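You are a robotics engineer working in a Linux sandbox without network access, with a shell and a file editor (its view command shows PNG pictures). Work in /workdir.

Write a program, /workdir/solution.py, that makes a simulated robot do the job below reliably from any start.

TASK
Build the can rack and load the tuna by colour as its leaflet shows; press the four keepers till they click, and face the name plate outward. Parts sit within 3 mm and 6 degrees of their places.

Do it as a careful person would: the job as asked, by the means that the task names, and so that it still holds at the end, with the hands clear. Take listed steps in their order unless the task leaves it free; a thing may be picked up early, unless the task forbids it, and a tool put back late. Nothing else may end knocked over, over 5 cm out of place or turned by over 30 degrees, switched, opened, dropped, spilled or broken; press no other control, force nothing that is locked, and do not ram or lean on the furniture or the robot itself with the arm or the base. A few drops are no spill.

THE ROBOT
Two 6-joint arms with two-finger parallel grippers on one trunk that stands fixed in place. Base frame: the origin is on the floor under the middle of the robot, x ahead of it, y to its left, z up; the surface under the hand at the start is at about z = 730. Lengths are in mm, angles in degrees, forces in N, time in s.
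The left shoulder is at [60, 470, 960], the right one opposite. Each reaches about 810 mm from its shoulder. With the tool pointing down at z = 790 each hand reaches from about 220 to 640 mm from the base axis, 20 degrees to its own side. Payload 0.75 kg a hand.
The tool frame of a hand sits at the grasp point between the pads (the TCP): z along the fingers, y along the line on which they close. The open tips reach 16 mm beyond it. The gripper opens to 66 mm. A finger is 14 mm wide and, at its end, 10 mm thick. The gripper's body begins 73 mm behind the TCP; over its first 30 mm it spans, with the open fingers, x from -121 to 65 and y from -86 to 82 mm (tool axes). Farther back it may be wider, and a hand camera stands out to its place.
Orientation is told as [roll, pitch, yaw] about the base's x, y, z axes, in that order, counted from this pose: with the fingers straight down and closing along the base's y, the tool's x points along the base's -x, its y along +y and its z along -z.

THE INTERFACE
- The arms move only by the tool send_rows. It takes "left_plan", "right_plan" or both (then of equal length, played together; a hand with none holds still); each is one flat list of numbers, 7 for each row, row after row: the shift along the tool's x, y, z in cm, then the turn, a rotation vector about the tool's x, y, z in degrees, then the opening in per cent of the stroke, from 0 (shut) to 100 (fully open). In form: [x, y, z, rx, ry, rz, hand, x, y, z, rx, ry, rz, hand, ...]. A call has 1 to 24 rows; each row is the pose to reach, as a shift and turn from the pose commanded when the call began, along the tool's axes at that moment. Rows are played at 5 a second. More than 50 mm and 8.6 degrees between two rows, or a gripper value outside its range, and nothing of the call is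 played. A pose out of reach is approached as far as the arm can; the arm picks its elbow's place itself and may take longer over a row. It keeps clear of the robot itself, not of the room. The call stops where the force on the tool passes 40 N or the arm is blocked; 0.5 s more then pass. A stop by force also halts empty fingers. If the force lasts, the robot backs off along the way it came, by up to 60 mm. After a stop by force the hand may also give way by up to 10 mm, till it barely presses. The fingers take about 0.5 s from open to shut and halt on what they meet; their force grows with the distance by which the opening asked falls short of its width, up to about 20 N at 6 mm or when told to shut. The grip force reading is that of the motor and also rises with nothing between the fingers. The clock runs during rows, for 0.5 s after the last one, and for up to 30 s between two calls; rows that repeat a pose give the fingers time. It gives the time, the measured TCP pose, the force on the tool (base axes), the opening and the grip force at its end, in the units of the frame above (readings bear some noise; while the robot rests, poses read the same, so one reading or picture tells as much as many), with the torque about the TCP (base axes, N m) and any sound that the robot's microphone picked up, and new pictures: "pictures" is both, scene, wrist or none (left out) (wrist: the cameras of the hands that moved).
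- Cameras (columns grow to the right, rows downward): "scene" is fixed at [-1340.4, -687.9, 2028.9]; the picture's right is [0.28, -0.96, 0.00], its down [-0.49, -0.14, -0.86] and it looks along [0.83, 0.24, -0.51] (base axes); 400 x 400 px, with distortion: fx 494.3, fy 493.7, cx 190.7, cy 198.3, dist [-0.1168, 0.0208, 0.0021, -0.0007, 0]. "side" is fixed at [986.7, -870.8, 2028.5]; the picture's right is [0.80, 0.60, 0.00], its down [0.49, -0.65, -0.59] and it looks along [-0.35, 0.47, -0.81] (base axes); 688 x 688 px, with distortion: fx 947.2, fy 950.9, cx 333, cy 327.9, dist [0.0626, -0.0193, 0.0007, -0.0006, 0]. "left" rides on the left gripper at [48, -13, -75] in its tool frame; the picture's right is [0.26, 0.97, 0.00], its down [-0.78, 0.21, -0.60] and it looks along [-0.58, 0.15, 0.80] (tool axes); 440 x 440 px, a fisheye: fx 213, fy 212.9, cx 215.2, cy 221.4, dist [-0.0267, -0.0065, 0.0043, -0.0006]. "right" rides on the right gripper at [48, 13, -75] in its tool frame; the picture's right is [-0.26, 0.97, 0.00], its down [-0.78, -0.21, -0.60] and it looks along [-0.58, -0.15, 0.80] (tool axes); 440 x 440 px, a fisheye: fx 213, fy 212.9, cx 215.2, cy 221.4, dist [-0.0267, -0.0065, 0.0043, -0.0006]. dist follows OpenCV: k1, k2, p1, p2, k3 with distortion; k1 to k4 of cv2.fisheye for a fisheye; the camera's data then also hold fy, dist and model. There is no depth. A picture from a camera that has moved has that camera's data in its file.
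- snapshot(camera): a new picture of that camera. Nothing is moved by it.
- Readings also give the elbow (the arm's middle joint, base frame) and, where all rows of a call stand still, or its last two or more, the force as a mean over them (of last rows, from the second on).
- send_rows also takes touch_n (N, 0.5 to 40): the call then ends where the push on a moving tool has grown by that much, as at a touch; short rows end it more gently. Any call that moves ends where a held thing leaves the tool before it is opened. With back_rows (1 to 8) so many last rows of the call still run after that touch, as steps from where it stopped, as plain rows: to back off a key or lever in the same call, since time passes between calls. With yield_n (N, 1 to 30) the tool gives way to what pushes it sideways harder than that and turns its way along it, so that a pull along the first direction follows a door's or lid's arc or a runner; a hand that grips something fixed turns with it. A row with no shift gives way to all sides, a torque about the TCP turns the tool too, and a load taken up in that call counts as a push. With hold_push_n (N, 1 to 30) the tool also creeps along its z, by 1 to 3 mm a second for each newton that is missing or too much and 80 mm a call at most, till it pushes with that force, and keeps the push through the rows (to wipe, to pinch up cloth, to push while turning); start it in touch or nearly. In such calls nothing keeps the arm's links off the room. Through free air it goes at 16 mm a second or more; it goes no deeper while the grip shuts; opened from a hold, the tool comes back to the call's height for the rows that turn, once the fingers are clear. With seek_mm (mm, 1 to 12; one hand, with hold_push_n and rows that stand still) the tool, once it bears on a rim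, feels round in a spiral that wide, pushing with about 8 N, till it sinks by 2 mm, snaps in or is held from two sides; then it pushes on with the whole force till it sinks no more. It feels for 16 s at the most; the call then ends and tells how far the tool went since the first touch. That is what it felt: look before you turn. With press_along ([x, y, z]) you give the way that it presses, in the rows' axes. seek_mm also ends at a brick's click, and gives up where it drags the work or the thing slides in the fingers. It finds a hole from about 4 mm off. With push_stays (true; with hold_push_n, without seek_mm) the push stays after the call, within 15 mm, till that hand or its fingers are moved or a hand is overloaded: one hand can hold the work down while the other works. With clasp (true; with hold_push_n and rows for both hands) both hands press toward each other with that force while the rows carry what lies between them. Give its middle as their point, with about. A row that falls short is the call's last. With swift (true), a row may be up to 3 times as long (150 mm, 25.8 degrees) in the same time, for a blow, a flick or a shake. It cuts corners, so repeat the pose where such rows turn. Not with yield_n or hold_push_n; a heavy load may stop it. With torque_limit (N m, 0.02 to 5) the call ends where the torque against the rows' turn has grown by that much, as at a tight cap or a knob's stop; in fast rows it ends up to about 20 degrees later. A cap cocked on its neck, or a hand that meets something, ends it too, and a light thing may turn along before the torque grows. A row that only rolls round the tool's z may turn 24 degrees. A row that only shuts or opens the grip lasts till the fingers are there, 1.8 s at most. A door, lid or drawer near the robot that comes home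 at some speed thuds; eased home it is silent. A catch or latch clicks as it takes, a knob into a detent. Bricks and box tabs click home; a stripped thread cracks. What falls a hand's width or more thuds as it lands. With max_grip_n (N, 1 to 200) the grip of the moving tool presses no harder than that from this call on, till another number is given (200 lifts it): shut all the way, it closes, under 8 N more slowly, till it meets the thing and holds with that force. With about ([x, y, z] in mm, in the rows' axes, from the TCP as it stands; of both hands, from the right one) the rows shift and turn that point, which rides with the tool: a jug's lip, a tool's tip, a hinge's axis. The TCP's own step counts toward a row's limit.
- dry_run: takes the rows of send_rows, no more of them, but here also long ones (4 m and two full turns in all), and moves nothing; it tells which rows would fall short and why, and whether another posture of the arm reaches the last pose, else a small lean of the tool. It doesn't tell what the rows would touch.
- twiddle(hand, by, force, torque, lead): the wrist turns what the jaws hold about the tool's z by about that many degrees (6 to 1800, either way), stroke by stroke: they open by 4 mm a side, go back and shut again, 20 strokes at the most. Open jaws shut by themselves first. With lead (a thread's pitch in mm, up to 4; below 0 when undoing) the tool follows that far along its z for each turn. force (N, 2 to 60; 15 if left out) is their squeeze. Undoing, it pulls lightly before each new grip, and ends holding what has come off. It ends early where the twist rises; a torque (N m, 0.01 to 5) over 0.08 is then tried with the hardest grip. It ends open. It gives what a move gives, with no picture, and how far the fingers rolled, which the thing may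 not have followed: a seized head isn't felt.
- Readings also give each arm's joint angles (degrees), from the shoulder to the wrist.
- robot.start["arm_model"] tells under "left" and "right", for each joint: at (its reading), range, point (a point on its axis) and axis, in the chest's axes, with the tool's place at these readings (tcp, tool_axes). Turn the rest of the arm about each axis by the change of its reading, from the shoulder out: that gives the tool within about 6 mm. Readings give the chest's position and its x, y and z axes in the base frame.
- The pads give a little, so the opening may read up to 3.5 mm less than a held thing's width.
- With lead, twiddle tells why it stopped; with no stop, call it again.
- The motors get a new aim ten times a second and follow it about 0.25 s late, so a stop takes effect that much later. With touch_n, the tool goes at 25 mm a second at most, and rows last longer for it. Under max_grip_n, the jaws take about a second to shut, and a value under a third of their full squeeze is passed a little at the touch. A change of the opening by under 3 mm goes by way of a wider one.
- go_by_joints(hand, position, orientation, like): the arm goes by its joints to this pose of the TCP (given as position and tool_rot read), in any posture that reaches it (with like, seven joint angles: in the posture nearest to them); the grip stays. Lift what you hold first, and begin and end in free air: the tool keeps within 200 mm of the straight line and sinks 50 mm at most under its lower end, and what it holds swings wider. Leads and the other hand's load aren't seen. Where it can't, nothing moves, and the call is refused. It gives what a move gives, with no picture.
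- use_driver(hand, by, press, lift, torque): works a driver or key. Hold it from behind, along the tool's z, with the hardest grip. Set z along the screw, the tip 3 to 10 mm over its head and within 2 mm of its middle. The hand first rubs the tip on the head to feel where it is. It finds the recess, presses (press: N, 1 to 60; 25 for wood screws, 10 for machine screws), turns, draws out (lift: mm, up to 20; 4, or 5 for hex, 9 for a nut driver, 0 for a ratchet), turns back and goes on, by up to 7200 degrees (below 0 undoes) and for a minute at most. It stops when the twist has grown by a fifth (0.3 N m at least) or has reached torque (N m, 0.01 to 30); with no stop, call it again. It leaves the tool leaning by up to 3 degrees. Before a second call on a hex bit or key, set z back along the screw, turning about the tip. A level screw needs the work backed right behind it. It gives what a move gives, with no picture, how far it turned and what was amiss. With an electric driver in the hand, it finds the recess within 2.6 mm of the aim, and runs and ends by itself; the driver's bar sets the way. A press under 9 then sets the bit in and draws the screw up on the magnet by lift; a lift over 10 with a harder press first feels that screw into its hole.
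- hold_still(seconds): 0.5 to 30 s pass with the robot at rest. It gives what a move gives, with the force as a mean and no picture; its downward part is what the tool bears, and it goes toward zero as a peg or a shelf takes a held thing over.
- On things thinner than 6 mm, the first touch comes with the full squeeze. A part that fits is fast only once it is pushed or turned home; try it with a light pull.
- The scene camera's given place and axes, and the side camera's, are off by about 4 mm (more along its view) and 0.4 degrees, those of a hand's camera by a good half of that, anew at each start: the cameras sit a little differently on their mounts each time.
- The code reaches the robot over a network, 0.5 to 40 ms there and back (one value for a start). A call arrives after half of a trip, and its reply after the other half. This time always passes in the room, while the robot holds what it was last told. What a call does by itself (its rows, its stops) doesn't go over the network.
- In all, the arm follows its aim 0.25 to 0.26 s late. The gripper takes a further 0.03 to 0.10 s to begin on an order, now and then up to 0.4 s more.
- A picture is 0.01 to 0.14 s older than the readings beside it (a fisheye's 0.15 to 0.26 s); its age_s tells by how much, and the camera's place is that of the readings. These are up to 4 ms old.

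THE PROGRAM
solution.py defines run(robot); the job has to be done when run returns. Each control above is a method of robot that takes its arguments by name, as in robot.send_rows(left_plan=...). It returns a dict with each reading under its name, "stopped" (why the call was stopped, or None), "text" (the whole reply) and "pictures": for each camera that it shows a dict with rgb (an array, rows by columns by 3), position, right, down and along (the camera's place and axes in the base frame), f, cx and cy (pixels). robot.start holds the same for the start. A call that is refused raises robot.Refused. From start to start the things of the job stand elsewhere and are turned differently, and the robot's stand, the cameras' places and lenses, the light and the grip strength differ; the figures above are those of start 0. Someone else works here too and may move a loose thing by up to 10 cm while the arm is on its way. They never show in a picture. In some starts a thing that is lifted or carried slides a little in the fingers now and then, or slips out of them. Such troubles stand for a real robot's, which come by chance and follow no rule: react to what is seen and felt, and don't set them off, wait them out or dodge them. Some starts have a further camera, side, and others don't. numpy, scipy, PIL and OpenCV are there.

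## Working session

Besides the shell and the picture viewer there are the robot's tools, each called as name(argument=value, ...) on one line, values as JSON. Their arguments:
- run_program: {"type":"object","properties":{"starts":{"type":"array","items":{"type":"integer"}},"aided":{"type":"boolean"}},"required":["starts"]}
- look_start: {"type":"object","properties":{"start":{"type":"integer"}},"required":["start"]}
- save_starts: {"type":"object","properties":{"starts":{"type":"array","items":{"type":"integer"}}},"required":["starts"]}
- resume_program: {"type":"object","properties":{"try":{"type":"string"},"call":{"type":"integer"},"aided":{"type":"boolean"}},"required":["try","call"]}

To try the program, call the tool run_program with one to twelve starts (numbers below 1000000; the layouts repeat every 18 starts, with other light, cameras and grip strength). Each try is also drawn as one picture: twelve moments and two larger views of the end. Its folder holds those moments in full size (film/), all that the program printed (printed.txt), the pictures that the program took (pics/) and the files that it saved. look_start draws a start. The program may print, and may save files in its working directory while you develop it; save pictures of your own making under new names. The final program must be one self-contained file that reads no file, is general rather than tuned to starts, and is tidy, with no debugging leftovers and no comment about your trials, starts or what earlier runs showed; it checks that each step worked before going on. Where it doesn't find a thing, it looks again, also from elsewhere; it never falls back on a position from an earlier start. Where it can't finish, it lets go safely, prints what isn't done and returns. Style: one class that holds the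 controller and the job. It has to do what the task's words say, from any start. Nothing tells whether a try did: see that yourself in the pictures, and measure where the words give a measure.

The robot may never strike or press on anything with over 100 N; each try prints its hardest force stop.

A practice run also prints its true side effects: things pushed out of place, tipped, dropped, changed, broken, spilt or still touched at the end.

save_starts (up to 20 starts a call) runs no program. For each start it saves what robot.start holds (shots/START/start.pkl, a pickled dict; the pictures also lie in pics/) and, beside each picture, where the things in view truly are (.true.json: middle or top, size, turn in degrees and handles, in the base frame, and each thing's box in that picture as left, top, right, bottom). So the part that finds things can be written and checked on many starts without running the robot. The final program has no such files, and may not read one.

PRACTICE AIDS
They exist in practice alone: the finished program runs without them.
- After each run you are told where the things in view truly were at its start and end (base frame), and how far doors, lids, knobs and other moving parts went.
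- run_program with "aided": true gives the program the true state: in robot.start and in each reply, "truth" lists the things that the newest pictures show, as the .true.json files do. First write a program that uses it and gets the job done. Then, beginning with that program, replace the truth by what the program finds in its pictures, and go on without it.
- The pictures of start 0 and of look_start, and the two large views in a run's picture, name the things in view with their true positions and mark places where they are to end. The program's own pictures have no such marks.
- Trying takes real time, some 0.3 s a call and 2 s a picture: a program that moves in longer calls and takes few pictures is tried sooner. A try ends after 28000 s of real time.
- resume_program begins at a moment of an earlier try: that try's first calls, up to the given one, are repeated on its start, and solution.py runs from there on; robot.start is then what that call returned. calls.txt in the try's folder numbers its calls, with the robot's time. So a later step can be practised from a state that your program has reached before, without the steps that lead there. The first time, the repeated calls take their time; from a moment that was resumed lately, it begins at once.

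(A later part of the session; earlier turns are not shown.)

```bash
cd /workdir; cat src/c_view.py
```

```text
# ---------------------------------------------------------------- finding shapes in a picture

BINS = 12
HUES = {'red': (355, 0.38), 'yellow': (54, 0.38), 'green': (122, 0.2), 'blue': (218, 0.22)}  # with the least saturation
SHADED = {'dark': 0.4}  # what an edge counts for where a shadow beside the thing is darker still
MAT_RGB = np.float32([115, 120, 88])  # pictures are balanced to this


def new_view(picture):
    """One picture of a hand's fisheye camera. Poses that go with it are in the camera's frame."""
    rgb = picture['rgb'].astype(np.float32)
    focal, centre = np.array([picture['f'], picture['fy']]), np.array([picture['cx'], picture['cy']])
    rows, cols = np.indices(rgb.shape[:2])
    free = np.hypot(cols - centre[0], rows - centre[1]) < focal[0]
    free[[0, 1, 2, -3, -2, -1]] = free[:, [0, 1, 2, -3, -2, -1]] = False
    return Record(rgb=rgb, focal=focal, centre=centre, dist=picture['dist'], free=free, kept={})


def lens(view, angle):
    square, (k1, k2, k3, k4) = angle * angle, view.dist
    return 1 + square * (k1 + square * (k2 + square * (k3 + square * k4)))


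def project(view, points):
    r = np.hypot(points[..., 0], points[..., 1]) + 1e-9
    angle = np.minimum(np.arctan2(r, points[..., 2]), 1.6)
    return view.centre + view.focal * points[..., :2] * (angle * lens(view, angle) / r)[..., None]


def rays(view, pixels):
    xy = (np.asarray(pixels, float) - view.centre) / view.focal
    angle = r = np.linalg.norm(xy, axis=-1, keepdims=True) + 1e-9
    for _ in range(6):
        angle = r / lens(view, angle)
    return np.concatenate([np.sin(angle) * xy / r, np.cos(angle)], axis=-1)


def sample(image, pixels):
    p = pixels.astype(np.float32)
    return cv2.remap(image, p[..., 0], p[..., 1], cv2.INTER_LINEAR, borderMode=cv2.BORDER_REPLICATE)


def cells(view, pixels):
    """The rows and columns nearest to the pixels."""
    return tuple(np.clip((pixels[..., 1 - k] + 0.5).astype(int), 0, view.free.shape[k] - 1) for k in (0, 1))


def channel(view, look):
    """Per pixel: the channel's gradient (x, y), the gradient that counts as a clear edge, and its value."""
    if look not in view.kept:
        rgb = cv2.GaussianBlur(view.rgb, (0, 0), 0.6)
        top, low = rgb.max(axis=2), rgb.min(axis=2)
        value = {'red': rgb[..., 0], 'white': rgb[..., 2], 'black': -top, 'dark': -top - 260 * (top - low) / (top + 40),
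                 'colour': top - low, 'green': rgb @ np.float32([-1, 1.5, -0.5])}[look]
        gx, gy = (cv2.Scharr(value, cv2.CV_32F, *d) / 32 for d in ((1, 0), (0, 1)))
        clear = 1.0 + 0.03 * cv2.GaussianBlur(top if look in ('colour', 'green') else np.abs(value), (0, 0), 2)
        view.kept[look] = np.dstack([gx, gy, clear, value])
    return view.kept[look]


def painted(view, look, pixels):
    """Which of the pixels have a colour that a thing of this look may have."""
    rgb = view.rgb[cells(view, pixels)] / MAT_RGB[1]
    level, chroma = rgb.max(axis=-1), np.ptp(rgb, axis=-1)
    pale, grey = chroma < 0.25 * level + 0.017, chroma < 0.15 * level + 0.035
    return {'white': pale & (level > 0.93), 'dark': grey & (level < 1.08), 'black': level < 0.83}.get(look, ~pale)


def bare(view, points):
    """Which of the points show against the mat or the pale table, so that nothing stands there."""
    red, green, _ = cv2.split(cv2.GaussianBlur(view.rgb, (0, 0), 1.0))
    ground = view.free & (green > 0.85 * red) & (green > 0.45 * MAT_RGB[1])
    return cv2.erode(ground.astype(np.uint8), np.ones((5, 5)))[cells(view, project(view, points))] > 0


def label_colour(view, kind, at, others):
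    """The colour of the kind's label where it faces the camera, if that is one it may show to that side."""
    points, normals = apply(at, kind.label[:, 0]), kind.label[:, 1] @ at[:3, :3].T
    rows, cols = cells(view, project(view, points))
    shown = ((normals * unit(points)).sum(axis=1) < -0.2) & view.free[rows, cols] & ~hidden(points, others)
    if shown.sum() < 12:
        return None
    hue, tint, level = cv2.cvtColor(view.rgb[None, rows[shown], cols[shown]], cv2.COLOR_RGB2HSV)[0].T
    votes = {name: np.mean((np.abs(wrap(hue - middle)) < 20) & (tint > least)) for name, (middle, least) in HUES.items()}
    votes['navy'] = max(votes['blue'], np.mean(level < 0.55 * MAT_RGB[1]) - 0.3)
    votes['white'] = np.mean((tint < 0.24) & (level > 0.72 * MAT_RGB[1])) - 0.5
    name = max(kind.colours, key=votes.get)
    return name if votes[name] > 0.3 and kind.colours[name] @ inv(at)[:3, 3] >= 0 else None


def edge_maps(view, look, blur):
    """For each gradient direction, how near (0 to 1) a clear edge of that direction is."""
    if (look, blur) not in view.kept:
        gx, gy, clear, _ = cv2.split(channel(view, look))
        size = np.hypot(gx, gy) + 1e-6
        strength = size ** 2 / (size ** 2 + (1.5 * clear) ** 2) * view.free
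        disc = cv2.getStructuringElement(cv2.MORPH_ELLIPSE, (2 * (blur // 2) + 1,) * 2)
        maps = []
        for angle in np.arange(BINS) * 2 * np.pi / BINS:
            along = (gx * math.cos(angle) + gy * math.sin(angle)) / size
            match = np.clip((along - 0.85) / 0.11, 0, 1) * strength
            maps.append(cv2.GaussianBlur(cv2.dilate(match, disc), (0, 0), 0.6 * blur))
        view.kept[look, blur] = np.array(maps)
    return view.kept[look, blur]


def visible(view, shape, at, others):
    """Point, span and bright side (zero if unknown) of the shape's edges that are in view."""
    eye = inv(at)[:3, 3]
    point, span, face, other, bright = edges_from(shape, eye).transpose(1, 0, 2)
    to_eye = unit(eye - point)
    a, b = (face * to_eye).sum(axis=1), (other * to_eye).sum(axis=1)
    outline = (a * b < 0) & ~bright.any(axis=1)
    bright = np.where(outline[:, None], -(face + other), bright)
    keep = np.where((face == other).all(axis=1), a > 0.25, np.maximum(a, b) > 0.03)
    keep &= bright.any(axis=1) | (np.minimum(a, b) > 0.15)
    points = apply(at, point)
    keep &= view.free[cells(view, project(view, points))]
    keep[keep] = ~hidden(points[keep], [(shape, at), *others])
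    outline &= keep
    beyond, look = apply(at, point[outline] - bright[outline]), shape.look.replace('black', 'dark')
    alike = [thing for thing in others if thing[0].look.replace('black', 'dark') == look]
    plain = ~hidden(2 * beyond, [(shape, at), *alike])
    if look == 'white':
        plain &= hidden(900 * unit(beyond), [thing for thing in others if thing[0].look in ('green', 'red', 'dark')])
    bright[outline] *= plain[:, None]
    return np.stack([point, span, bright], 1)[keep]


def linearise(view, rows, at):
    """Pixels, normals (to the bright side), weights and pixel shifts per step of the pose."""
    point, span, bright = (rows @ at[:3, :3].T).transpose(1, 0, 2)
    pixel = project(view, point + at[:3, 3])
    slope = np.stack([project(view, point + at[:3, 3] + 0.01 * d) - pixel for d in (X, Y, Z)], 2) * 100
    along = np.einsum('nij,nj->ni', slope, span)
    normal = unit(along[:, ::-1] * (1, -1))
    normal[np.einsum('ni,nij,nj->n', normal, slope, bright) < 0] *= -1
    weight = np.minimum(np.linalg.norm(along, axis=1) / 4, 1.5)
    return pixel, normal, weight, np.concatenate([slope, np.radians(np.cross(point[:, None], slope))], 2)


def offsets(view, look, pixel, normal, signed, reach):
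    """How far along each normal the best edge lies, and how clear it is (0 to 1)."""
    steps = np.arange(-reach - 0.5, reach + 0.6, 0.5)
    line = pixel[:, None] + steps[:, None] * normal[:, None]
    side = normal[:, None, ::-1] * (1, -1)
    field = sum(sample(channel(view, look), line + k * side) for k in (-1, 0, 1)) / 3
    rise = (field[..., :2] * normal[:, None]).sum(axis=2)
    straight = np.abs(rise) > 0.8 * np.linalg.norm(field[..., :2], axis=2)
    rise = np.maximum(rise, -rise * np.where(signed[:, None], SHADED.get(look, 0), 1))
    power = rise / field[..., 2] * straight * view.free[cells(view, line)]
    peak = (rise[:, 1:-1] >= rise[:, :-2]) & (rise[:, 1:-1] > rise[:, 2:])
    merit = peak * np.sqrt(power[:, 1:-1]) * np.exp(-(steps[1:-1] / reach) ** 2)
    k, n = merit.argmax(axis=1) + 1, np.arange(len(pixel))
    before, top, after = rise[n, k - 1], rise[n, k], rise[n, k + 1]
    fine = np.clip(0.5 * (before - after) / np.minimum(before - 2 * top + after, -1e-6), -0.5, 0.5)
    return steps[k] + 0.5 * fine, np.clip(power[n, k] - 0.3, 0, 1) * (merit.max(axis=1) > 0)


def likely_poses(view, look, rows, at, root):
    """The best poses within the one-sigma steps `root` around `at`, by coarse-to-fine sampling of edge maps."""
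    random = np.random.default_rng(0)
    pixel, normal, weight, jac = linearise(view, rows, at)
    pick = random.choice(len(rows), 128, p=weight / weight.sum())
    pixel, normal, jac, signed = pixel[pick], normal[pick], jac[pick] @ root, rows[pick, 2].any(axis=1)
    power, basis = np.linalg.eigh(np.einsum('nij,nik->jk', jac, jac) / len(pick))
    size, jac = np.sqrt(np.maximum(power, 1e-9)), jac @ basis
    if size[-1] < 0.8:
        return [at]
    bins = np.round(np.arctan2(normal[:, 1], normal[:, 0]) * BINS / (2 * np.pi)).astype(int) % BINS
    best, width = np.zeros((1, 6)), np.full(6, 1.3)
    for blur in [b for b in (8, 4) if size[-1] > 1.2 * b] + [2, 2]:
        count = 3000 if len(best) == 1 else 1200
        tried = best[np.arange(count) % len(best)] + random.normal(size=(count, 6)) * width
        tried[:len(best)] = best
        r, c = cells(view, pixel + (tried @ jac.reshape(-1, 6).T).reshape(count, -1, 2))
        maps = edge_maps(view, look, blur)
        hit = maps[bins, r, c]
        hit[:, ~signed] = 0.5 * np.maximum(hit[:, ~signed], maps[bins[~signed] - BINS // 2, r[:, ~signed], c[:, ~signed]])
        ranked = tried[np.argsort(0.006 * (tried ** 2).sum(axis=1) - hit.mean(axis=1))[:400]]
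        best = ranked[distinct(ranked * size, blur, 8)]
        width = np.minimum(0.6, 0.5 * blur / size)
    return [at] + [nudged(at, root @ basis @ step) for step in best[:3]]


def distinct(ranked, apart, count):
    """The indices of the first rows that lie so far apart from each other."""
    left, chosen = np.ones(len(ranked), bool), []
    while left.any() and len(chosen) < count:
        chosen.append(left.argmax())
        left &= np.linalg.norm(ranked - ranked[chosen[-1]], axis=1) > apart
    return chosen


def refine(view, shape, at, prior, stiff, others):
    """The nearest fit: its pose, the `share` of the `seen` edge length (pixels) that matches, its covariance."""
    for number, reach in enumerate((4.0, 3.0, 2.0, 2.0)):
        if number % 2 == 0:
            rows = visible(view, shape, at, others)
            if len(rows) < 8:
                return Record(at=at, share=0.0, seen=0.0, merit=0.0)
        signed = rows[:, 2].any(axis=1)
        pixel, normal, weight, jac = linearise(view, rows, at)
        miss, clear = offsets(view, shape.look, pixel, normal, signed, reach)
        jac = np.einsum('ni,nij->nj', normal, jac)
        weight = weight * np.where(signed, 1, 0.3)
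        step, pull = np.zeros(6), stiff @ gap(prior, at)
        for scale in (reach, 0.5 * reach, 0.3 * reach, 0.3 * reach):
            w = weight * clear / (1 + ((miss - jac @ step) / scale) ** 2) ** 2
            info = jac.T @ (w[:, None] * jac) + stiff
            step = np.linalg.solve(info, jac.T @ (w * miss) + pull)
        at = nudged(at, step)
    matched, off = weight * clear * np.exp(-(miss - jac @ step) ** 4), gap(prior, at)
    share, longest = matched.sum() / weight.sum(), np.ptp(shape.corners, axis=0).argmax()
    along = (rows[:, 0, longest] - shape.middle[longest]) / np.ptp(shape.corners[:, longest])
    fifths = np.clip(5 * along + 2.5, 0, 4).astype(int)
    found, shown = (np.bincount(fifths, amounts, 5) for amounts in (matched, weight))
    inside = painted(view, shape.look, pixel + (3 if shape.look == 'dark' else 1.5) * normal)
    return Record(at=at, share=share, seen=4 * weight.sum(), cov=np.linalg.inv(info), merit=share - 0.003 * off @ stiff @ off,
                  weakest=((found + 0.2) / (shown + 0.2)).min(), whole=found.min() > 0.6,
                  paint=(weight * signed) @ inside / (weight @ signed + 1e-6))


def fit_shape(view, shape, at, cov, others=()):
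    """Fit the shape, which is expected at `at` with this covariance, behind the `others`."""
    rows = visible(view, shape, at, others)
    starts = likely_poses(view, shape.look, rows, at, np.linalg.cholesky(cov)) if len(rows) >= 8 else [at]
    return max((refine(view, shape, start, at, np.linalg.inv(cov), others) for start in starts),
               key=lambda fit: fit.merit)


def in_view(view, shape, at, others):
    """The share of the shape's corners that nothing hides."""
    corners = apply(at, shape.corners)
    return np.mean(view.free[cells(view, project(view, corners))] & ~hidden(corners, others))


def masked(view, things):
    """The view without the pixels that show one of the things."""
    rows, cols = (np.arange(2, size, 4) for size in view.free.shape)
    covered = hidden(800 * rays(view, np.dstack(np.meshgrid(cols, rows)).reshape(-1, 2)), things)
    covered = cv2.resize(covered.reshape(len(rows), -1).astype(np.uint8), view.free.shape[::-1])
    return Record(**{**vars(view), 'free': view.free & (covered == 0), 'kept': {}})


def sweep(view, shape, rest, camera, floor, count, tumbled):
    """Rough poses, best first, in which the shape may rest like this anywhere in the view; if tumbled, aslant on other things.

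    Edge pixels are paired with level edges of the shape at random, and the best pairings are improved.
    A guess is a row of x and y (where it shows against the ground), yaw, two tilts and a lift.
    `floor` gives the height of the ground at places, and nan where no part is looked for.
    """
    random, (eye, top) = np.random.default_rng(0), np.split(camera[:3, 3], [2])
    _, _, clear, value = cv2.split(channel(view, shape.look))
    value = cv2.GaussianBlur(value, (0, 0), 1.2)
    slope = np.dstack([cv2.Scharr(value, cv2.CV_32F, *d) / 32 for d in ((1, 0), (0, 1))])
    strong = view.free & (np.linalg.norm(slope, axis=2) > clear)
    pixels, normals = np.argwhere(strong)[:, ::-1], unit(slope[strong])
    sights = rays(view, np.stack([pixels, pixels + normals[:, ::-1] * (1, -1)], 1)) @ camera[:3, :3].T
    sights = sights[painted(view, shape.look, pixels + 1.5 * normals) & (sights[:, 0, 2] < -0.7)]
    sights = sights[..., :2] / -sights[..., 2:]
    sights = sights[np.isfinite(floor(eye + sights[:, 0] * (top - TABLE - 30)))] @ (1, 1j)
    if len(sights) == 0:
        return []

    def laid(guesses):
        ats, ground = turns(guesses[:, 2:3] * Z) @ turns(guesses[:, 3:] * (1, 1, 0)), floor(guesses)
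        ats[:, 2, 3] = ground + np.abs(guesses[:, 5])
        ats[:, :2, 3] = eye + (guesses[:, :2] - eye) * ((top - ats[:, 2, 3]) / (top - ground))[:, None]
        return ats

    edges, inward = resting_edges(shape, rest, random)
    number = 40000 if tumbled else 5000
    chosen, sights = random.choice(np.flatnonzero(inward), number), sights[random.integers(len(sights), size=number)]
    tilt = tumbled * random.normal(size=(number, 3)) * (13, 13, 0)
    lift = tumbled * (random.exponential(20, number) + 60 * (random.random(number) < 0.25))
    lift -= np.minimum(0, turns(tilt)[:, 2, :3] @ apply(rest, shape.corners).T).min(axis=1)
    point = np.einsum('nij,nj->ni', turns(tilt)[:, :3, :3], edges[chosen, 0])
    heading, depth = np.exp(1j * np.angle((sights[:, 1] - sights[:, 0]) * -1j / inward[chosen])), top - TABLE - 8
    place = (sights[:, 0] * (depth - lift - point[:, 2]) - (point @ (1, 1j, 0)) * heading) * depth / (depth - lift)
    tried = np.column_stack([eye + np.c_[place.real, place.imag], np.angle(heading, deg=True), tilt[:, :2], lift])
    image, swing = np.dstack([value, 5 * clear, view.free.astype(np.float32)]), 150 / shape.radius
    steps = np.array([2, 2, swing, *(tumbled * np.array([3, 3, 5]))])
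    for width, keep in [(2.0, 150), (1.2, 100)] * tumbled + [(2.0, 60), (1.2, 40), (0.6, 25), (0.0, count)]:
        score = np.concatenate([contrast(view, shape.look, image, edges[:96], camera, laid(tried[k:k + 5000])) for k in range(0, len(tried), 5000)])
        order = np.argsort(-score)[:1500]
        order = order[distinct(tried[order] * (1, 1, 0.3 / swing, 0.3, 0.3, 0.3), 8 if width else 14, keep)]
        best = tried[order]
        tried = np.vstack([best, np.repeat(best, 30, axis=0) + random.normal(size=(30 * len(best), 6)) * width * steps])
    return list(laid(best)[score[order] > 0.3] @ rest)


def resting_edges(shape, rest, random):
    """The edges, shuffled, that show from above; and for the level ones, the way to their bright side as x + iy."""
    edges = shape.edges[random.permutation(len(shape.edges))] @ rest[:3, :3].T
    edges[:, 0] += rest[:3, 3]
    eyes = 300 * np.array([Z + 0.5 * aside for aside in (X, Y, -X, -Y)])
    covered = np.all([hidden(edges[:, :4].sum(axis=1) - edges[:, 1] - eye, [(shape, shifted(rest, -eye))]) for eye in eyes], axis=0)
    edges = edges[~covered & (edges[:, 2:4, 2].max(axis=1) > -0.3)]
    for top in (2, 3) if shape.look == 'white' else ():
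        lit = (edges[:, top, 2] > 0.9) & (edges[:, 5 - top, 2] < 0.5)
        edges[lit, 2:] = np.stack([edges[lit, top], edges[lit, 5 - top], -edges[lit, 5 - top]], 1)
    _, span, face, other, bright = edges.transpose(1, 0, 2)
    inward = np.where(bright.any(axis=1)[:, None], bright - bright[:, 2:] * face, -face - other) @ (1, 1j, 0)
    return edges, inward * (np.abs(unit(span)[:, 2]) < 0.3) * (np.abs(inward) > 0.3)


def contrast(view, look, image, edges, camera, ats):
    """For each of the poses: how much brighter the picture is inside the edges than outside."""
    point, _, face, other, bright = edges.transpose(1, 0, 2)
    eye = np.einsum('nji,nj->ni', ats[:, :3, :3], camera[:3, 3] - np.nan_to_num(ats[:, :3, 3]))
    a, b = (eye @ normal.T - (point * normal).sum(axis=1) for normal in (face, other))
    marked = bright.any(axis=1)
    facing = np.where(marked, a > 0, a * b < 0)
    inward = unit(np.where(marked[:, None], bright, -(face + other)))
    to_camera = (ats[:, :3, :3].transpose(0, 2, 1) @ camera[:3, :3]).astype(np.float32)
    inner, outer = (sample(image, project(view, (point + k * inward - eye[:, None]).astype(np.float32) @ to_camera))
                    for k in (1.6, -3.5))
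    counted = facing * inner[..., 2] * outer[..., 2]
    rise = np.tanh((inner[..., 0] - outer[..., 0]) / inner[..., 1])
    score = (counted * (np.maximum(rise, -SHADED[look] * rise) if look in SHADED else rise)).sum(axis=1)
    return np.isfinite(ats[:, 2, 3]) * score / (np.maximum(counted.sum(axis=1), 0.6 * facing.sum(axis=1)) + 2)
```

```bash
cd /workdir; cat src/d_arm.py src/e_hand.py
```

```text
# ---------------------------------------------------------------- the arms

STIFFNESS = np.array([1.2, 3.9, 3.7, 0.9, 1.5, 0.2])  # N m per degree
PITCHES = np.array([False, True, True, False, True, False])


def tool_pose(reply, name):
    axes = Rotation.from_euler('xyz', reply[name + '_tool_rot'], degrees=True).as_matrix() @ DOWN
    return pose(reply[name + '_position'], axes)


def new_arm(start, name):
    model = start['arm_model'][name]
    shoulder, elbow, wrist, tcp = np.array([*(model['point'][k] for k in (1, 3, 5)), model['tcp']])
    lengths = np.linalg.norm([elbow - shoulder, wrist - elbow, tcp - wrist], axis=1)
    return Record(name=name, shoulder=shoulder + start['chest position'], lengths=lengths)


def chain(arm, q):
    """The tool's pose, the joints' origins and their axes.

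    The angles are heading, upper arm from the vertical, elbow bend, forearm roll, wrist pitch and tool roll.
    """
    axes, frames = np.eye(3), []
    for pitches, c, s in zip(PITCHES, np.cos(np.radians(q)).tolist(), np.sin(np.radians(q)).tolist()):
        axes = axes @ (((c, 0, s), (0, 1, 0), (-s, 0, c)) if pitches else ((c, -s, 0), (s, c, 0), (0, 0, 1)))
        frames.append(axes)
    frames = np.array(frames)
    elbow, wrist, tcp = arm.shoulder + np.cumsum(frames[(1, 2, 5), :, 2] * arm.lengths[:, None], axis=0)
    origins = np.array([arm.shoulder, arm.shoulder, elbow, wrist, wrist, wrist])
    return pose(tcp, axes), origins, np.where(PITCHES[:, None], frames[..., 1], frames[..., 2])


def jacobian(arm, q):
    """The step of the tool per degree of each joint."""
    tool, origins, directions = chain(arm, q)
    return np.vstack([np.radians(np.cross(directions, tool[:3, 3] - origins)).T, directions.T])


def angles(arm, tool):
    """The joint angles for a tool pose, or for an array of them; a pose out of reach gives a straight elbow."""
    upper, fore, hand = arm.lengths
    x, y, z = np.moveaxis(tool[..., :3, 3] - hand * tool[..., :3, 2] - arm.shoulder, -1, 0)
    bend = np.arccos(np.clip((x * x + y * y + z * z - upper ** 2 - fore ** 2) / (2 * upper * fore), -1, 1))
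    lean = np.arctan2(np.hypot(x, y), z) - np.arctan2(fore * np.sin(bend), upper + fore * np.cos(bend))
    heading = np.arctan2(y, x)
    u, v, w = np.moveaxis(tool[..., :3, :3], (-2, -1), (0, 1))
    u, v = u * np.cos(heading) + v * np.sin(heading), v * np.cos(heading) - u * np.sin(heading)
    u, w = u * np.cos(lean + bend) - w * np.sin(lean + bend), w * np.cos(lean + bend) + u * np.sin(lean + bend)
    wrist = np.arctan2(v[2], u[2]), np.arccos(np.clip(w[2], -1, 1)), np.arctan2(w[1], -w[0])
    return np.degrees(np.stack([heading, lean, bend, *wrist], axis=-1))


def margins(q):
    return np.minimum(q - (-130, -90, 5, -175, 2, -175), (130, 82.5, 164, 175, 125, 175) - q)


def usable(q):
    return margins(q).min() > 0


def strain(q, lenience=0.0):
    """0 for an easy posture, more near the joints' limits or a straight wrist, inf where too little is to spare."""
    spare = margins(q) - (8, 4.5, 8, 8, 8, 8)
    near = np.maximum(0, 1 - spare / (20, 5, 20, 20, 20, 20))
    return np.where(spare.min(axis=-1) > -lenience, near.sum(axis=-1) + near[..., 1:3] ** 4 @ (1.5, 3), np.inf)


def lag(arm, q):
    """How far its own weight drags each joint off its aim, and how far friction holds it back either way."""
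    tool, origins, directions = chain(arm, q)
    elbow, wrist, tip = (np.cross(place - origins, directions)[:, 2] / 1000 for place in (origins[2], origins[4], tool[:3, 3]))
    sag = elbow * (0, 0.73, 0, 0, 0, 0) + wrist * (0, 0.2, 2.05, 0, 0, 0) + tip * (0, 1.71, 0, 2.35, 1.47, 0)
    return sag, np.array([0.28, 0.07 + 0.59 * abs(sag[1]), 0.43, 0.13, 0.12, 0.32])


def give(arm, q, force, at):
    """How far each joint yields to a force (N) on this point."""
    _, origins, directions = chain(arm, q)
    return (np.cross(at - origins, force) * directions).sum(axis=1) / 1000 / STIFFNESS


def paced(arm, corners, speed):
    """Postures along straight lines between the corners, for rows of up to `speed` mm that ease in and out."""
    path = []
    for a, b in zip(corners, corners[1:]):
        steps = np.array([jacobian(arm, q) @ (b - a) for q in np.linspace(a, b, 5)])
        size = np.linalg.norm(steps.reshape(-1, 2, 3), axis=2) * (1, 5.2)
        weights = np.ones(int(size.max() / speed) + 2)
        weights[[0, -1]] = 0.5
        path += [a + (b - a) * share for share in np.cumsum(weights) / weights.sum()]
    return path


# ---------------------------------------------------------------- the hands (tool frame)

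OPEN = 66.0
PAD, TIP = np.array([3.5, 0.0, 7.0]), 15.7  # the middle of the grip; how far the fingers reach
FINGER = (  # convex pieces, as x, depth behind the pad's face, z
    [(x, t, 14.5) for x in (-1.1, 8.5) for t in (0, 2.3)]
    + [(-17, 4, -30), (-17, 21, -30), (18, 4, -30), (18, 21, -30), (-27, 6, -57), (-27, 25, -57), (24, 6, -57), (24, 26, -57)],
    [(x, t, z) for t in (5.5, 27) for x, z in ((19, -38), (29, -51), (31, -57), (29, -63), (24, -76), (-22, -76), (-27, -57))])


def finger(points, width, side):
    return (np.asarray(points, float) + (-0.3, width / 2, 1.2)) * (1, side, 1)


def stated_mount(reply, name):
    picture = reply['pictures'][name]
    axes = Rotation.from_matrix(np.array([picture[k] for k in ('right', 'down', 'along')]).T).as_matrix()
    return inv(tool_pose(reply, name)) @ pose(picture['position'], axes)


def finger_outline(width, far):
    """The dark edges that the fingers show to their own camera, from which finger `far` is the farther."""
    shape = new_shape('black')
    for side in (-1, 1):
        lines = [((-1.9, 0.2, 12.6), (-23.7, 6.2, -48), (1, 1, 0)), ((0.8, 0, 14.5), (6.6, 0, 14.5), (0, 1, -1)),
                 ((9, 3.2, 12.3), (15.8, 17, -21.1), (-1, -1, 0))]
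        if side == far:
            lines += [((13, 7.1, -57.4), (19, 7.1, -57.4), (0, 0, -1)), ((8.3, 4.7, -33), (10.4, 5.8, -44), (1, 0, 0))]
        for a, b, bright in lines:
            add_line(shape, finger(a, width, side), finger(b, width, side), X - Z, X - Z, np.multiply(bright, (1, side, 1)))
    return add_block(shape, (0, 0, -200), (1, 1, -199))


def hide_fingers(view, mount, width):
    """Take the hand's own fingers and rail out of the view's free pixels."""
    mask = np.zeros(view.free.shape, np.uint8)
    for piece, side in itertools.product(FINGER, (-1, 1)):
        corners = apply(inv(mount), finger(piece, width, side))
        shares = np.linspace(0, 1, 7)[:, None, None, None]
        pixels = project(view, corners[:, None] * shares + corners * (1 - shares)).reshape(-1, 2)
        cv2.fillConvexPoly(mask, cv2.convexHull(pixels.round().astype(np.int32)), 1)
    mask[int(view.centre[1] + 0.65 * view.focal[1]):] = 1
    view.free &= cv2.dilate(mask, np.ones((7, 7), np.uint8)) == 0


@functools.cache
def hand_shape(width):
    shape = new_shape('dark')
    for side in (-1, 1):
        add_solid(shape, finger(FINGER[0][:4] + FINGER[0][8:], width, side))
    for low, high in (((-27, -80, -105), (31, 80, -60)), ((-120, -26, -148), (24, 26, -97)), ((-38, -38, -235), (38, 38, -100))):
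        add_block(shape, low, high)
    return shape


@functools.cache
def hand_balls(width):
    """Balls that fill the fingers at this opening, followed by those of the gripper's body."""
    balls = []
    for side, z in itertools.product((-1, 1), (13.3, 10, 6, 1, -5, -12, -20, -29, -39, -50, -62)):
        inner, outer = 0.098 * (14.5 - z), min(2.3 + 0.414 * (14.5 - z), 27)
        back, front = -1.1 - 0.36 * min(14.5 - z, 72), 8.5 + 0.21 * (14.5 - z) + 6 * (z < -45)
        r = (outer - inner) / 2
        for x in np.linspace(back + 0.8 * r, front - 0.8 * r, 3):
            balls.append([*finger((x, inner + r, z), width, side), r])
    balls += [[x, y, -88, 21] for x in (-10, 14) for y in np.linspace(-66, 66, 7)]
    balls += [[54, y, -85, 16] for y in (-13, 13)] + [[-50, 0, -125, 20]]
    balls += [[x, y, z, 23] for x, z in ((-78, -120), (-94, -113), (-103, -130), (-82, -132)) for y in (-10, 10)]
    return np.array(balls + [[-5, 0, z, 40] for z in (-135, -170, -205)])
```

```bash
cd /workdir; cat src/f_parts.py
```

```text
# ---------------------------------------------------------------- the parts of the kit

MAT = 12.0
GROOVE, SLOT = 12.0, 12.0  # depths
PANEL = (57.5, 13, 33.6)  # the name's field: half its width, its lower and its upper edge
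LOW, HIGH = 42.0, 87.0  # a side's steps
HALF_TURNS = [np.eye(4), pose(yaw=180)]


def skews(outward=0, rate=0.0, others=(0,), drops=(0,)):
    """Ways to depart from a pose, as rows: degrees away from the shoulder, about the tool's x and z, mm higher up, the cost."""
    signed = sorted({*others, *np.negative(others)})
    slants = [(a, 0, 0) for a in range(2, outward + 1, 2)] + [(0, b, c) for b in signed for c in signed]
    return np.array([(*slant, drop, rate * np.linalg.norm(slant) + 0.7 * drop) for slant in slants for drop in drops])


LOOSE = skews(16, 0.3, (0, 6, 12, 20, 28, 36))  # a part that lies free turns to fit the fingers


def new_kind(name, shape, rests, **facts):
    """A sort of part. `rests` are its ways to lie, as a turn and the height of its origin; the first is on its stand."""
    kind = Record(
        name=name, shape=shape, tracked=shape, rests=[pose(Z * height, turn(by)) for by, height in rests], count=1, stand=None,
        symmetries=[np.eye(4)], rolls=False, weight=0.15, centre=np.zeros(3), grasps=[],
        least=60,  # pixels of edge that a picture has to show
        match=0.45, sure=0.55,  # the merit of a fit where the part is expected, and anywhere
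        paint=0.6, doubt=(2.0, 1.5),  # the share in its colour; how unsure its height and tilt are at first
        label=None, colours={}, twins=[np.eye(4)],  # colours with the way that they face; poses with the same outline
        lift=32.0, entry=12.0, push=2.0,  # how high it clears its stand and its place; how deep it sinks in, and how hard
        long=None, ends=0 * X,  # the corner of its foot that goes in first; its ends
        taking=skews(16, 0.6), setting=skews())  # how far aslant it may be taken off its stand and set into its place
    vars(kind).update(facts)
    kind.symmetries = np.array(kind.symmetries)
    rim = np.unique(np.vstack([shape.corners, shape.edges[::5, 0]]).round(), axis=0)
    kind.balls = np.column_stack([rim, np.zeros(len(rim))])[distinct(rim, 9, 90)]
    return kind


def add_grasps(kind, points, closing, approach, leans, width, short=0.0, dip=0.0, cost=0.0):
    """Grips on the points, or so far short of them, leaning about the closing axis, as far as the hand fits.

    The hand is sent `dip` deeper than that, so that the tips touch the ground beside a thin part.
    """
    for point, lean, flip in itertools.product(points, leans, (1, -1)):
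        along = turn(closing * lean) @ approach
        axes = np.array([np.cross(flip * closing, along), flip * closing, along]).T
        tool = pose(point - axes @ (PAD + short * Z), axes)
        if room(moved(tool, hand_balls(width + 3)), [(kind.shape, np.eye(4))]) > 0:
            kind.grasps.append(Record(number=len(kind.grasps), tool=tool, width=width, dip=dip, cost=cost))


def rolls(step):
    return [pose(axes=turn(Y * roll)) @ pose(yaw=yaw) for roll in range(0, 360, step) for yaw in (0, 180)]


def plinth_shape(grooves=()):
    """Origin in the middle of its top; x points away from the name slot."""
    shape = add_block(new_shape('red'), (-94, -128, -20), (94, 128, 0))
    add_outline(shape, -94, 94, -128, 128, 1)
    add_outline(shape, -87.3, -82.2, -60.5, 60.5, -1)
    for y in grooves:
        add_outline(shape, -74.35, 82.35, y - 7.5, y + 7.5, -1)
    return shape


def plinth_kind():
    """The grooves help to find it from afar. Close by they look like a held side's shadow, so it is tracked without them."""
    return new_kind('plinth', plinth_shape((-112, 112)), [(0 * Z, 20)], tracked=plinth_shape(), doubt=(0.5, 0.15),
                    least=160, match=0.28, paint=0.3, twins=HALF_TURNS)


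def mat_kind():
    shape, rim = add_block(new_shape('green'), (-168, -408, -MAT), (168, 408, 0)), new_shape('')
    add_outline(shape, -168, 168, -408, 408, 1, 8)
    for side in (-1, 1):
        add_block(rim, (168 * side - 4, -412, -MAT), (168 * side + 4, 412, 0))
        add_block(rim, (-172, 408 * side - 4, -MAT), (172, 408 * side + 4, 0))
    return new_kind('mat', shape, [], rim=rim, spots=np.mgrid[-150:151:15, -390:391:15, :1].reshape(3, -1).T)


def furniture():
    """The table, and the robot's own platform with the bases of its arms."""
    shape = add_block(new_shape(''), (150, -900, TABLE - 60), (1200, 900, TABLE))
    for y in (-470, 470):
        add_block(shape, (-40, y - 85, 840), (145, y + 85, 1010))
    return add_block(shape, (-240, -612, 768), (187, 612, 852))


def surroundings():
    """The pale table round the mat, and the leaflet that leans back behind it, in the mat's frame."""
    shape = new_shape('white')
    for x0, y0, x1, y1 in ((-400, -700, 500, -408), (-400, -408, -168, 408), (168, -408, 500, 408)):
        add_block(shape, (x0, y0, -MAT - 1), (x1, y1, -MAT))
    return add_solid(shape, [(x, y, z) for x, z in ((200, -MAT), (355, 260), (400, 260), (400, -MAT)) for y in (-185, 250)])


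def side_kind():
    """Origin in the middle of its foot; x points to the high step."""
    shape, profile = new_shape('white'), [(-78, 0)]
    for hole, top in ((-39, LOW), (39, HIGH)):
        add_block(shape, (hole - 39, -6, 0), (hole + 39, 6, top - 12))
        for a, b in ((-39, -29.5), (-18.5, 18.5), (29.5, 39)):
            add_block(shape, (hole + a, -6, top - 12), (hole + b, 6, top))
        add_circle(shape, np.array([hole, 0, top]), Z, 2.8, 12, 'hole')
        notch = ((-6.65, 0), (-5.5, 3), (-5.5, 12), (5.5, 12), (5.5, 3), (6.65, 0))
        profile += [(hole - 39, top), *((hole + n + x, top - z) for n in (-24, 24) for x, z in notch), (hole + 39, top)]
    points = np.array([(x, 0, z) for x, z in profile + [(78, 0)]], float)
    normals = unit(np.cross(np.roll(points, -1, 0) - points, Y))
    for a, b, before, normal in zip(points, np.roll(points, -1, 0), np.roll(normals, 1, 0), normals):
        for face in (-Y, Y):
            add_line(shape, a + 6 * face, b + 6 * face, normal, face)
        if np.cross(before, normal)[1] > 0.7:
            add_line(shape, a - 6 * Y, a + 6 * Y, before, normal)
    kind = new_kind('side', shape, [(0 * Z, 4), (X * 90, 6), (X * -90, 6)], count=2, weight=0.8, long=78 * X, ends=78 * X, push=4.0, entry=GROOVE, taking=skews(16, 2.5),
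                    centre=np.array([13.6, 0, 36]), stand=add_block(new_shape(''), (-52, -20, -4), (52, 20, 13)))
    add_grasps(kind, [(x, 0, z) for x, z in ((-63, 20), (-39, 30), (-12, 27), (14, 42), (14, 60), (39, 70), (62, 58))],
               Y, -Z, range(-75, 76, 15), 12)
    for face in (Y, -Y):
        add_grasps(kind, [(-39, 0, LOW / 2)], Z, face, range(-45, 46, 15), LOW, 5.0)
    return kind


def rod_kind():
    shape = new_shape('black')
    add_drum(shape, -120, 120, 5)
    for y in range(-100, 101, 50):
        add_drum(shape, y - 3.5, y + 3.5, 8.7)
        add_tube(shape, y - 3.5, y + 3.5, 8.7, 4)
        for end in (-Y, Y):
            add_circle(shape, y * Y + 3.5 * end, end, 8.7, 24, 'rim')
    stand = add_block(new_shape(''), (-25, -110, -17), (25, 110, -12))
    for y in (-75, 75):
        add_block(stand, (-21, y - 6, -12), (21, y + 6, 0))
    kind = new_kind('rod', shape, [(0 * Z, 17), (0 * Z, 8.7)], count=4, weight=0.6, ends=112 * Y, push=0.5, stand=stand,
                    setting=skews(drops=(0, 5)), rolls=True, symmetries=rolls(5))
    add_grasps(kind, [25 * Y], X, -Z, range(-60, 61, 20), 10)
    add_grasps(kind, [75 * Y], X, -Z, (-30, 0, 30), 10, cost=4.0)
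    add_grasps(kind, [30 * Y], X, -Z, (-39, -34), 10, 4.0, cost=3.0)
    return kind


def keeper_kind():
    """Origin under the middle of its bar, where it bears on the side."""
    shape = new_shape('dark')
    add_box(shape, (-34, -6, 0), (34, 6, 11))
    add_box(shape, (-11, 6.2, -12), (11, 9.2, 11))
    add_box(shape, (-11, -9.2, -12), (11, -6.2, 11))
    drop_seams(shape)
    kind = new_kind('keeper', shape, [(0 * Z, 12), (X * 90, 9.2), (X * 180, 11)], count=4, doubt=(4.0, 6.0), paint=0.65, match=0.36, push=3.0,
                    symmetries=HALF_TURNS)
    add_grasps(kind, [3 * Z], Y, -Z, range(0, 76, 15), 18.4)
    add_grasps(kind, [5 * Z], Y, -Z, (0, 20, 40), 18.4, 3.0, cost=0.5)
    add_grasps(kind, [(4, 0, 4)], Y, -Z, (45, 53, 61), 18.4, 4.0, cost=1.5)
    add_grasps(kind, [(8, 0, 5.5)], Y, -Z, (61, 69), 18.4, 3.5, cost=2.5)
    add_grasps(kind, [(11, 0, 7)], Y, -Z, (60, 65), 18.4, 4.0, cost=4.5)
    add_grasps(kind, [-6 * Z], Y, Z, range(0, 61, 15), 18.4)
    add_grasps(kind, [(25, 0, 5.5)], Y, -Z, range(-15, 106, 15), 12, 2.5)
    add_grasps(kind, [(25, 0, 4)], Y, Z, range(-60, 16, 15), 12, 4.0)
    add_grasps(kind, [(25, 0, 5.5)], Z, -X, range(-90, 91, 15), 11, 3.0)
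    add_grasps(kind, [(0, 7.7, -7)], X, Z, range(-135, 136, 15), 22, cost=1.0)
    add_grasps(kind, [(0, 7.7, -7.5)], X, Z, range(-135, 136, 15), 22, 3.0, cost=1.5)
    tips = [pose(11 * Z, turn(by) @ DOWN) @ pose(yaw=yaw) @ pose((-PAD[0], 0, -TIP)) for yaw in (0, 90)
            for by in itertools.product((-30, -15, 0, 15, 30), (0, 15, 30), [0])]
    kind.presses = [Record(number=-1, tool=tool, width=0, cost=0.0) for tool in tips]
    return kind


def plate_kind():
    """Origin in the middle of its foot; the name faces along -x."""
    shape = new_shape('white')
    add_box(shape, (-1.5, -60, 0), (1.5, 60, 36))
    panel = np.array([(-1.5, -PANEL[0], PANEL[1]), (-1.5, -PANEL[0], PANEL[2]), (-1.5, PANEL[0], PANEL[2]), (-1.5, PANEL[0], PANEL[1])])
    for a, b in zip(panel, np.roll(panel, -1, axis=0)):
        add_line(shape, a, b, -X, -X, unit(np.cross(X, b - a)))
    label = np.array([[(1.5 * face, y, z), face * X] for face in (-1, 1)
                      for y in (-53, -50, -47, -44, 44, 47, 50, 53) for z in range(17, 30, 2)])
    kind = new_kind('plate', shape, [(0 * Z, 4), (Y * 90, 1.5), (Y * -90, 1.5)], centre=18 * Z, label=label, colours={'navy': -X, 'white': X}, twins=HALF_TURNS, paint=0.3, long=60 * Y, ends=60 * Y, entry=SLOT, setting=skews(drops=(0, 5)),
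                    stand=add_block(new_shape(''), (-14, -35, -4), (14, 35, 10)))
    add_grasps(kind, [(0, y, 26) for y in (-48, -25, 0, 25, 48)], X, -Z, range(-75, 76, 15), 3)
    for side in (-1, 1):
        add_grasps(kind, [(0, 54.5 * side, 30.5)], X, -Z, side * np.array([-33, -37, -41, -45]), 3, cost=1.5)
    for face in (X, -X):
        add_grasps(kind, [(0, y, 18) for y in (-30, 30)], Z, face, range(-30, 31, 15), 36, 9.0, 2.5)
    return kind


def can_kind():
    shape = new_shape('colour')
    add_drum(shape, -16.5, 16.5, 32.5)
    add_tube(shape, -11.5, 11.5, 31.8, 8)
    for end in (-Y, Y):
        add_circle(shape, 11.5 * end, end, 31.8, 64, 'band')
    label = np.array([[31.8 * out + y * Y, out] for out in (turn(Y * a) @ X for a in range(0, 360, 6)) for y in (-9, -3, 3, 9)])
    kind = new_kind('can', shape, [(0 * Z, 36.7), (0 * Z, 32.5), (X * 90, 16.5)], count=8, colours=dict.fromkeys(HUES, 0 * X), sure=0.75, setting=skews(18, 0.45, drops=(0, 3, 6)), label=label, weight=1.0, lift=45.0, entry=22.0, push=0.5, rolls=True,
                    symmetries=rolls(15), stand=add_block(new_shape(''), (-36, -31, -37), (36, 31, -22)))
    add_grasps(kind, [11 * Z, 17 * Z, 23 * Z], Y, -Z, [0], 33)
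    add_grasps(kind, [27 * Z], Y, -Z, [0], 33, cost=2.0)
    add_grasps(kind, [(0, 10, 18)], X, -Y, range(-30, 31, 15), 59.5, cost=15.0)
    return kind


def leaflet():
    """The places to fill, step by step, in the plinth's frame."""
    places = [('side', None, (4, y, -GROOVE)) for y in (-112, 112)]
    steps = ((43, HIGH - GROOVE), (-35, LOW - GROOVE))
    places += [('rod', None, (x + notch, 0, z - 7)) for x, z in steps for notch in (24, -24)]
    places += [('keeper', None, (x, y, z)) for x, z in steps for y in (112, -112)]
    places += [('plate', None, (-84.3, 0, -SLOT))]
    for (x, z), colours in zip(steps, (('blue', 'yellow'), ('red', 'green'))):
        places += [('can', colours[y < 0], (x, y, z - 7 + 28.8)) for y in (25, 75, -25, -75)]
    places = [Record(number=number, name=name, colour=colour, local=pose(at), base=None, part=None, unlatched=False) for number, (name, colour, at) in enumerate(places)]
    for place in places:
        if place.name == 'keeper':
            place.base = places[int(place.local[1, 3] > 0)]
    return places


def twist(kind, grip, tools):
    """What it costs that the weight of a part, gripped so, turns it between the fingers at these tool poses."""
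    torque = np.cross(apply(inv(grip), kind.centre) - PAD, tools[..., 2, :3])
    return kind.weight * np.abs(torque[..., 1]) / 25 + np.linalg.norm(torque, axis=-1) / 50


def unrolled(kind, at, like):
    """The pose `at`, for a round part rolled about its axis to be most like the other."""
    return at @ pose(axes=turn(Y * turn_vector(inv(at) @ like)[1])) if kind.rolls else at


def footing(kind, at):
    """Where the origin of a part at this pose comes to lie when it is let go: a tilted can rights itself on its foot."""
    return at[..., :3, 3] + kind.rolls * kind.entry * at[..., 2:3, 1] * at[..., :3, 1]


def squared(held, grip):
    """A part's pose in the tool's frame once the shutting fingers have centred it and laid its faces to theirs."""
    closing, point = held[:3, :3] @ grip[:3, 1], apply(held @ grip, PAD)
    flat = pose(point * (1, 0, 1), turn(np.degrees(np.cross(closing, Y))))
    return flat @ pose(-point) @ held


def seating(kind, attempt):
    """Steps from over a place into it, in its frame. A long foot goes in by one corner and slides home."""
    aside = 0.8 * (attempt > 1) * turn(Z * 137 * attempt) @ X
    if kind.long is None:
        return [pose(aside + (kind.entry + 4) * Z), pose(aside)]
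    corner = kind.long * (-1) ** attempt
    along = unit(corner)
    tilt = turn(np.cross(Z, along) * np.degrees(4 / np.linalg.norm(corner)))
    stages = ((-3, 4, tilt), (-3, -4, tilt), (2, -4.5, tilt), (1.5, -5.5, None), (0, -kind.entry, None))
    return [pose(corner + aside + slide * along + (kind.entry + height) * Z, axes) @ pose(-corner) for slide, height, axes in stages]


def misfit(kind, at):
    """The shift and the turn by which a part at this pose, in its place's frame, is off."""
    nearest = max(at @ kind.symmetries, key=np.trace)
    return at[:3, 3], turn_vector(unrolled(kind, nearest, np.eye(4)))
```

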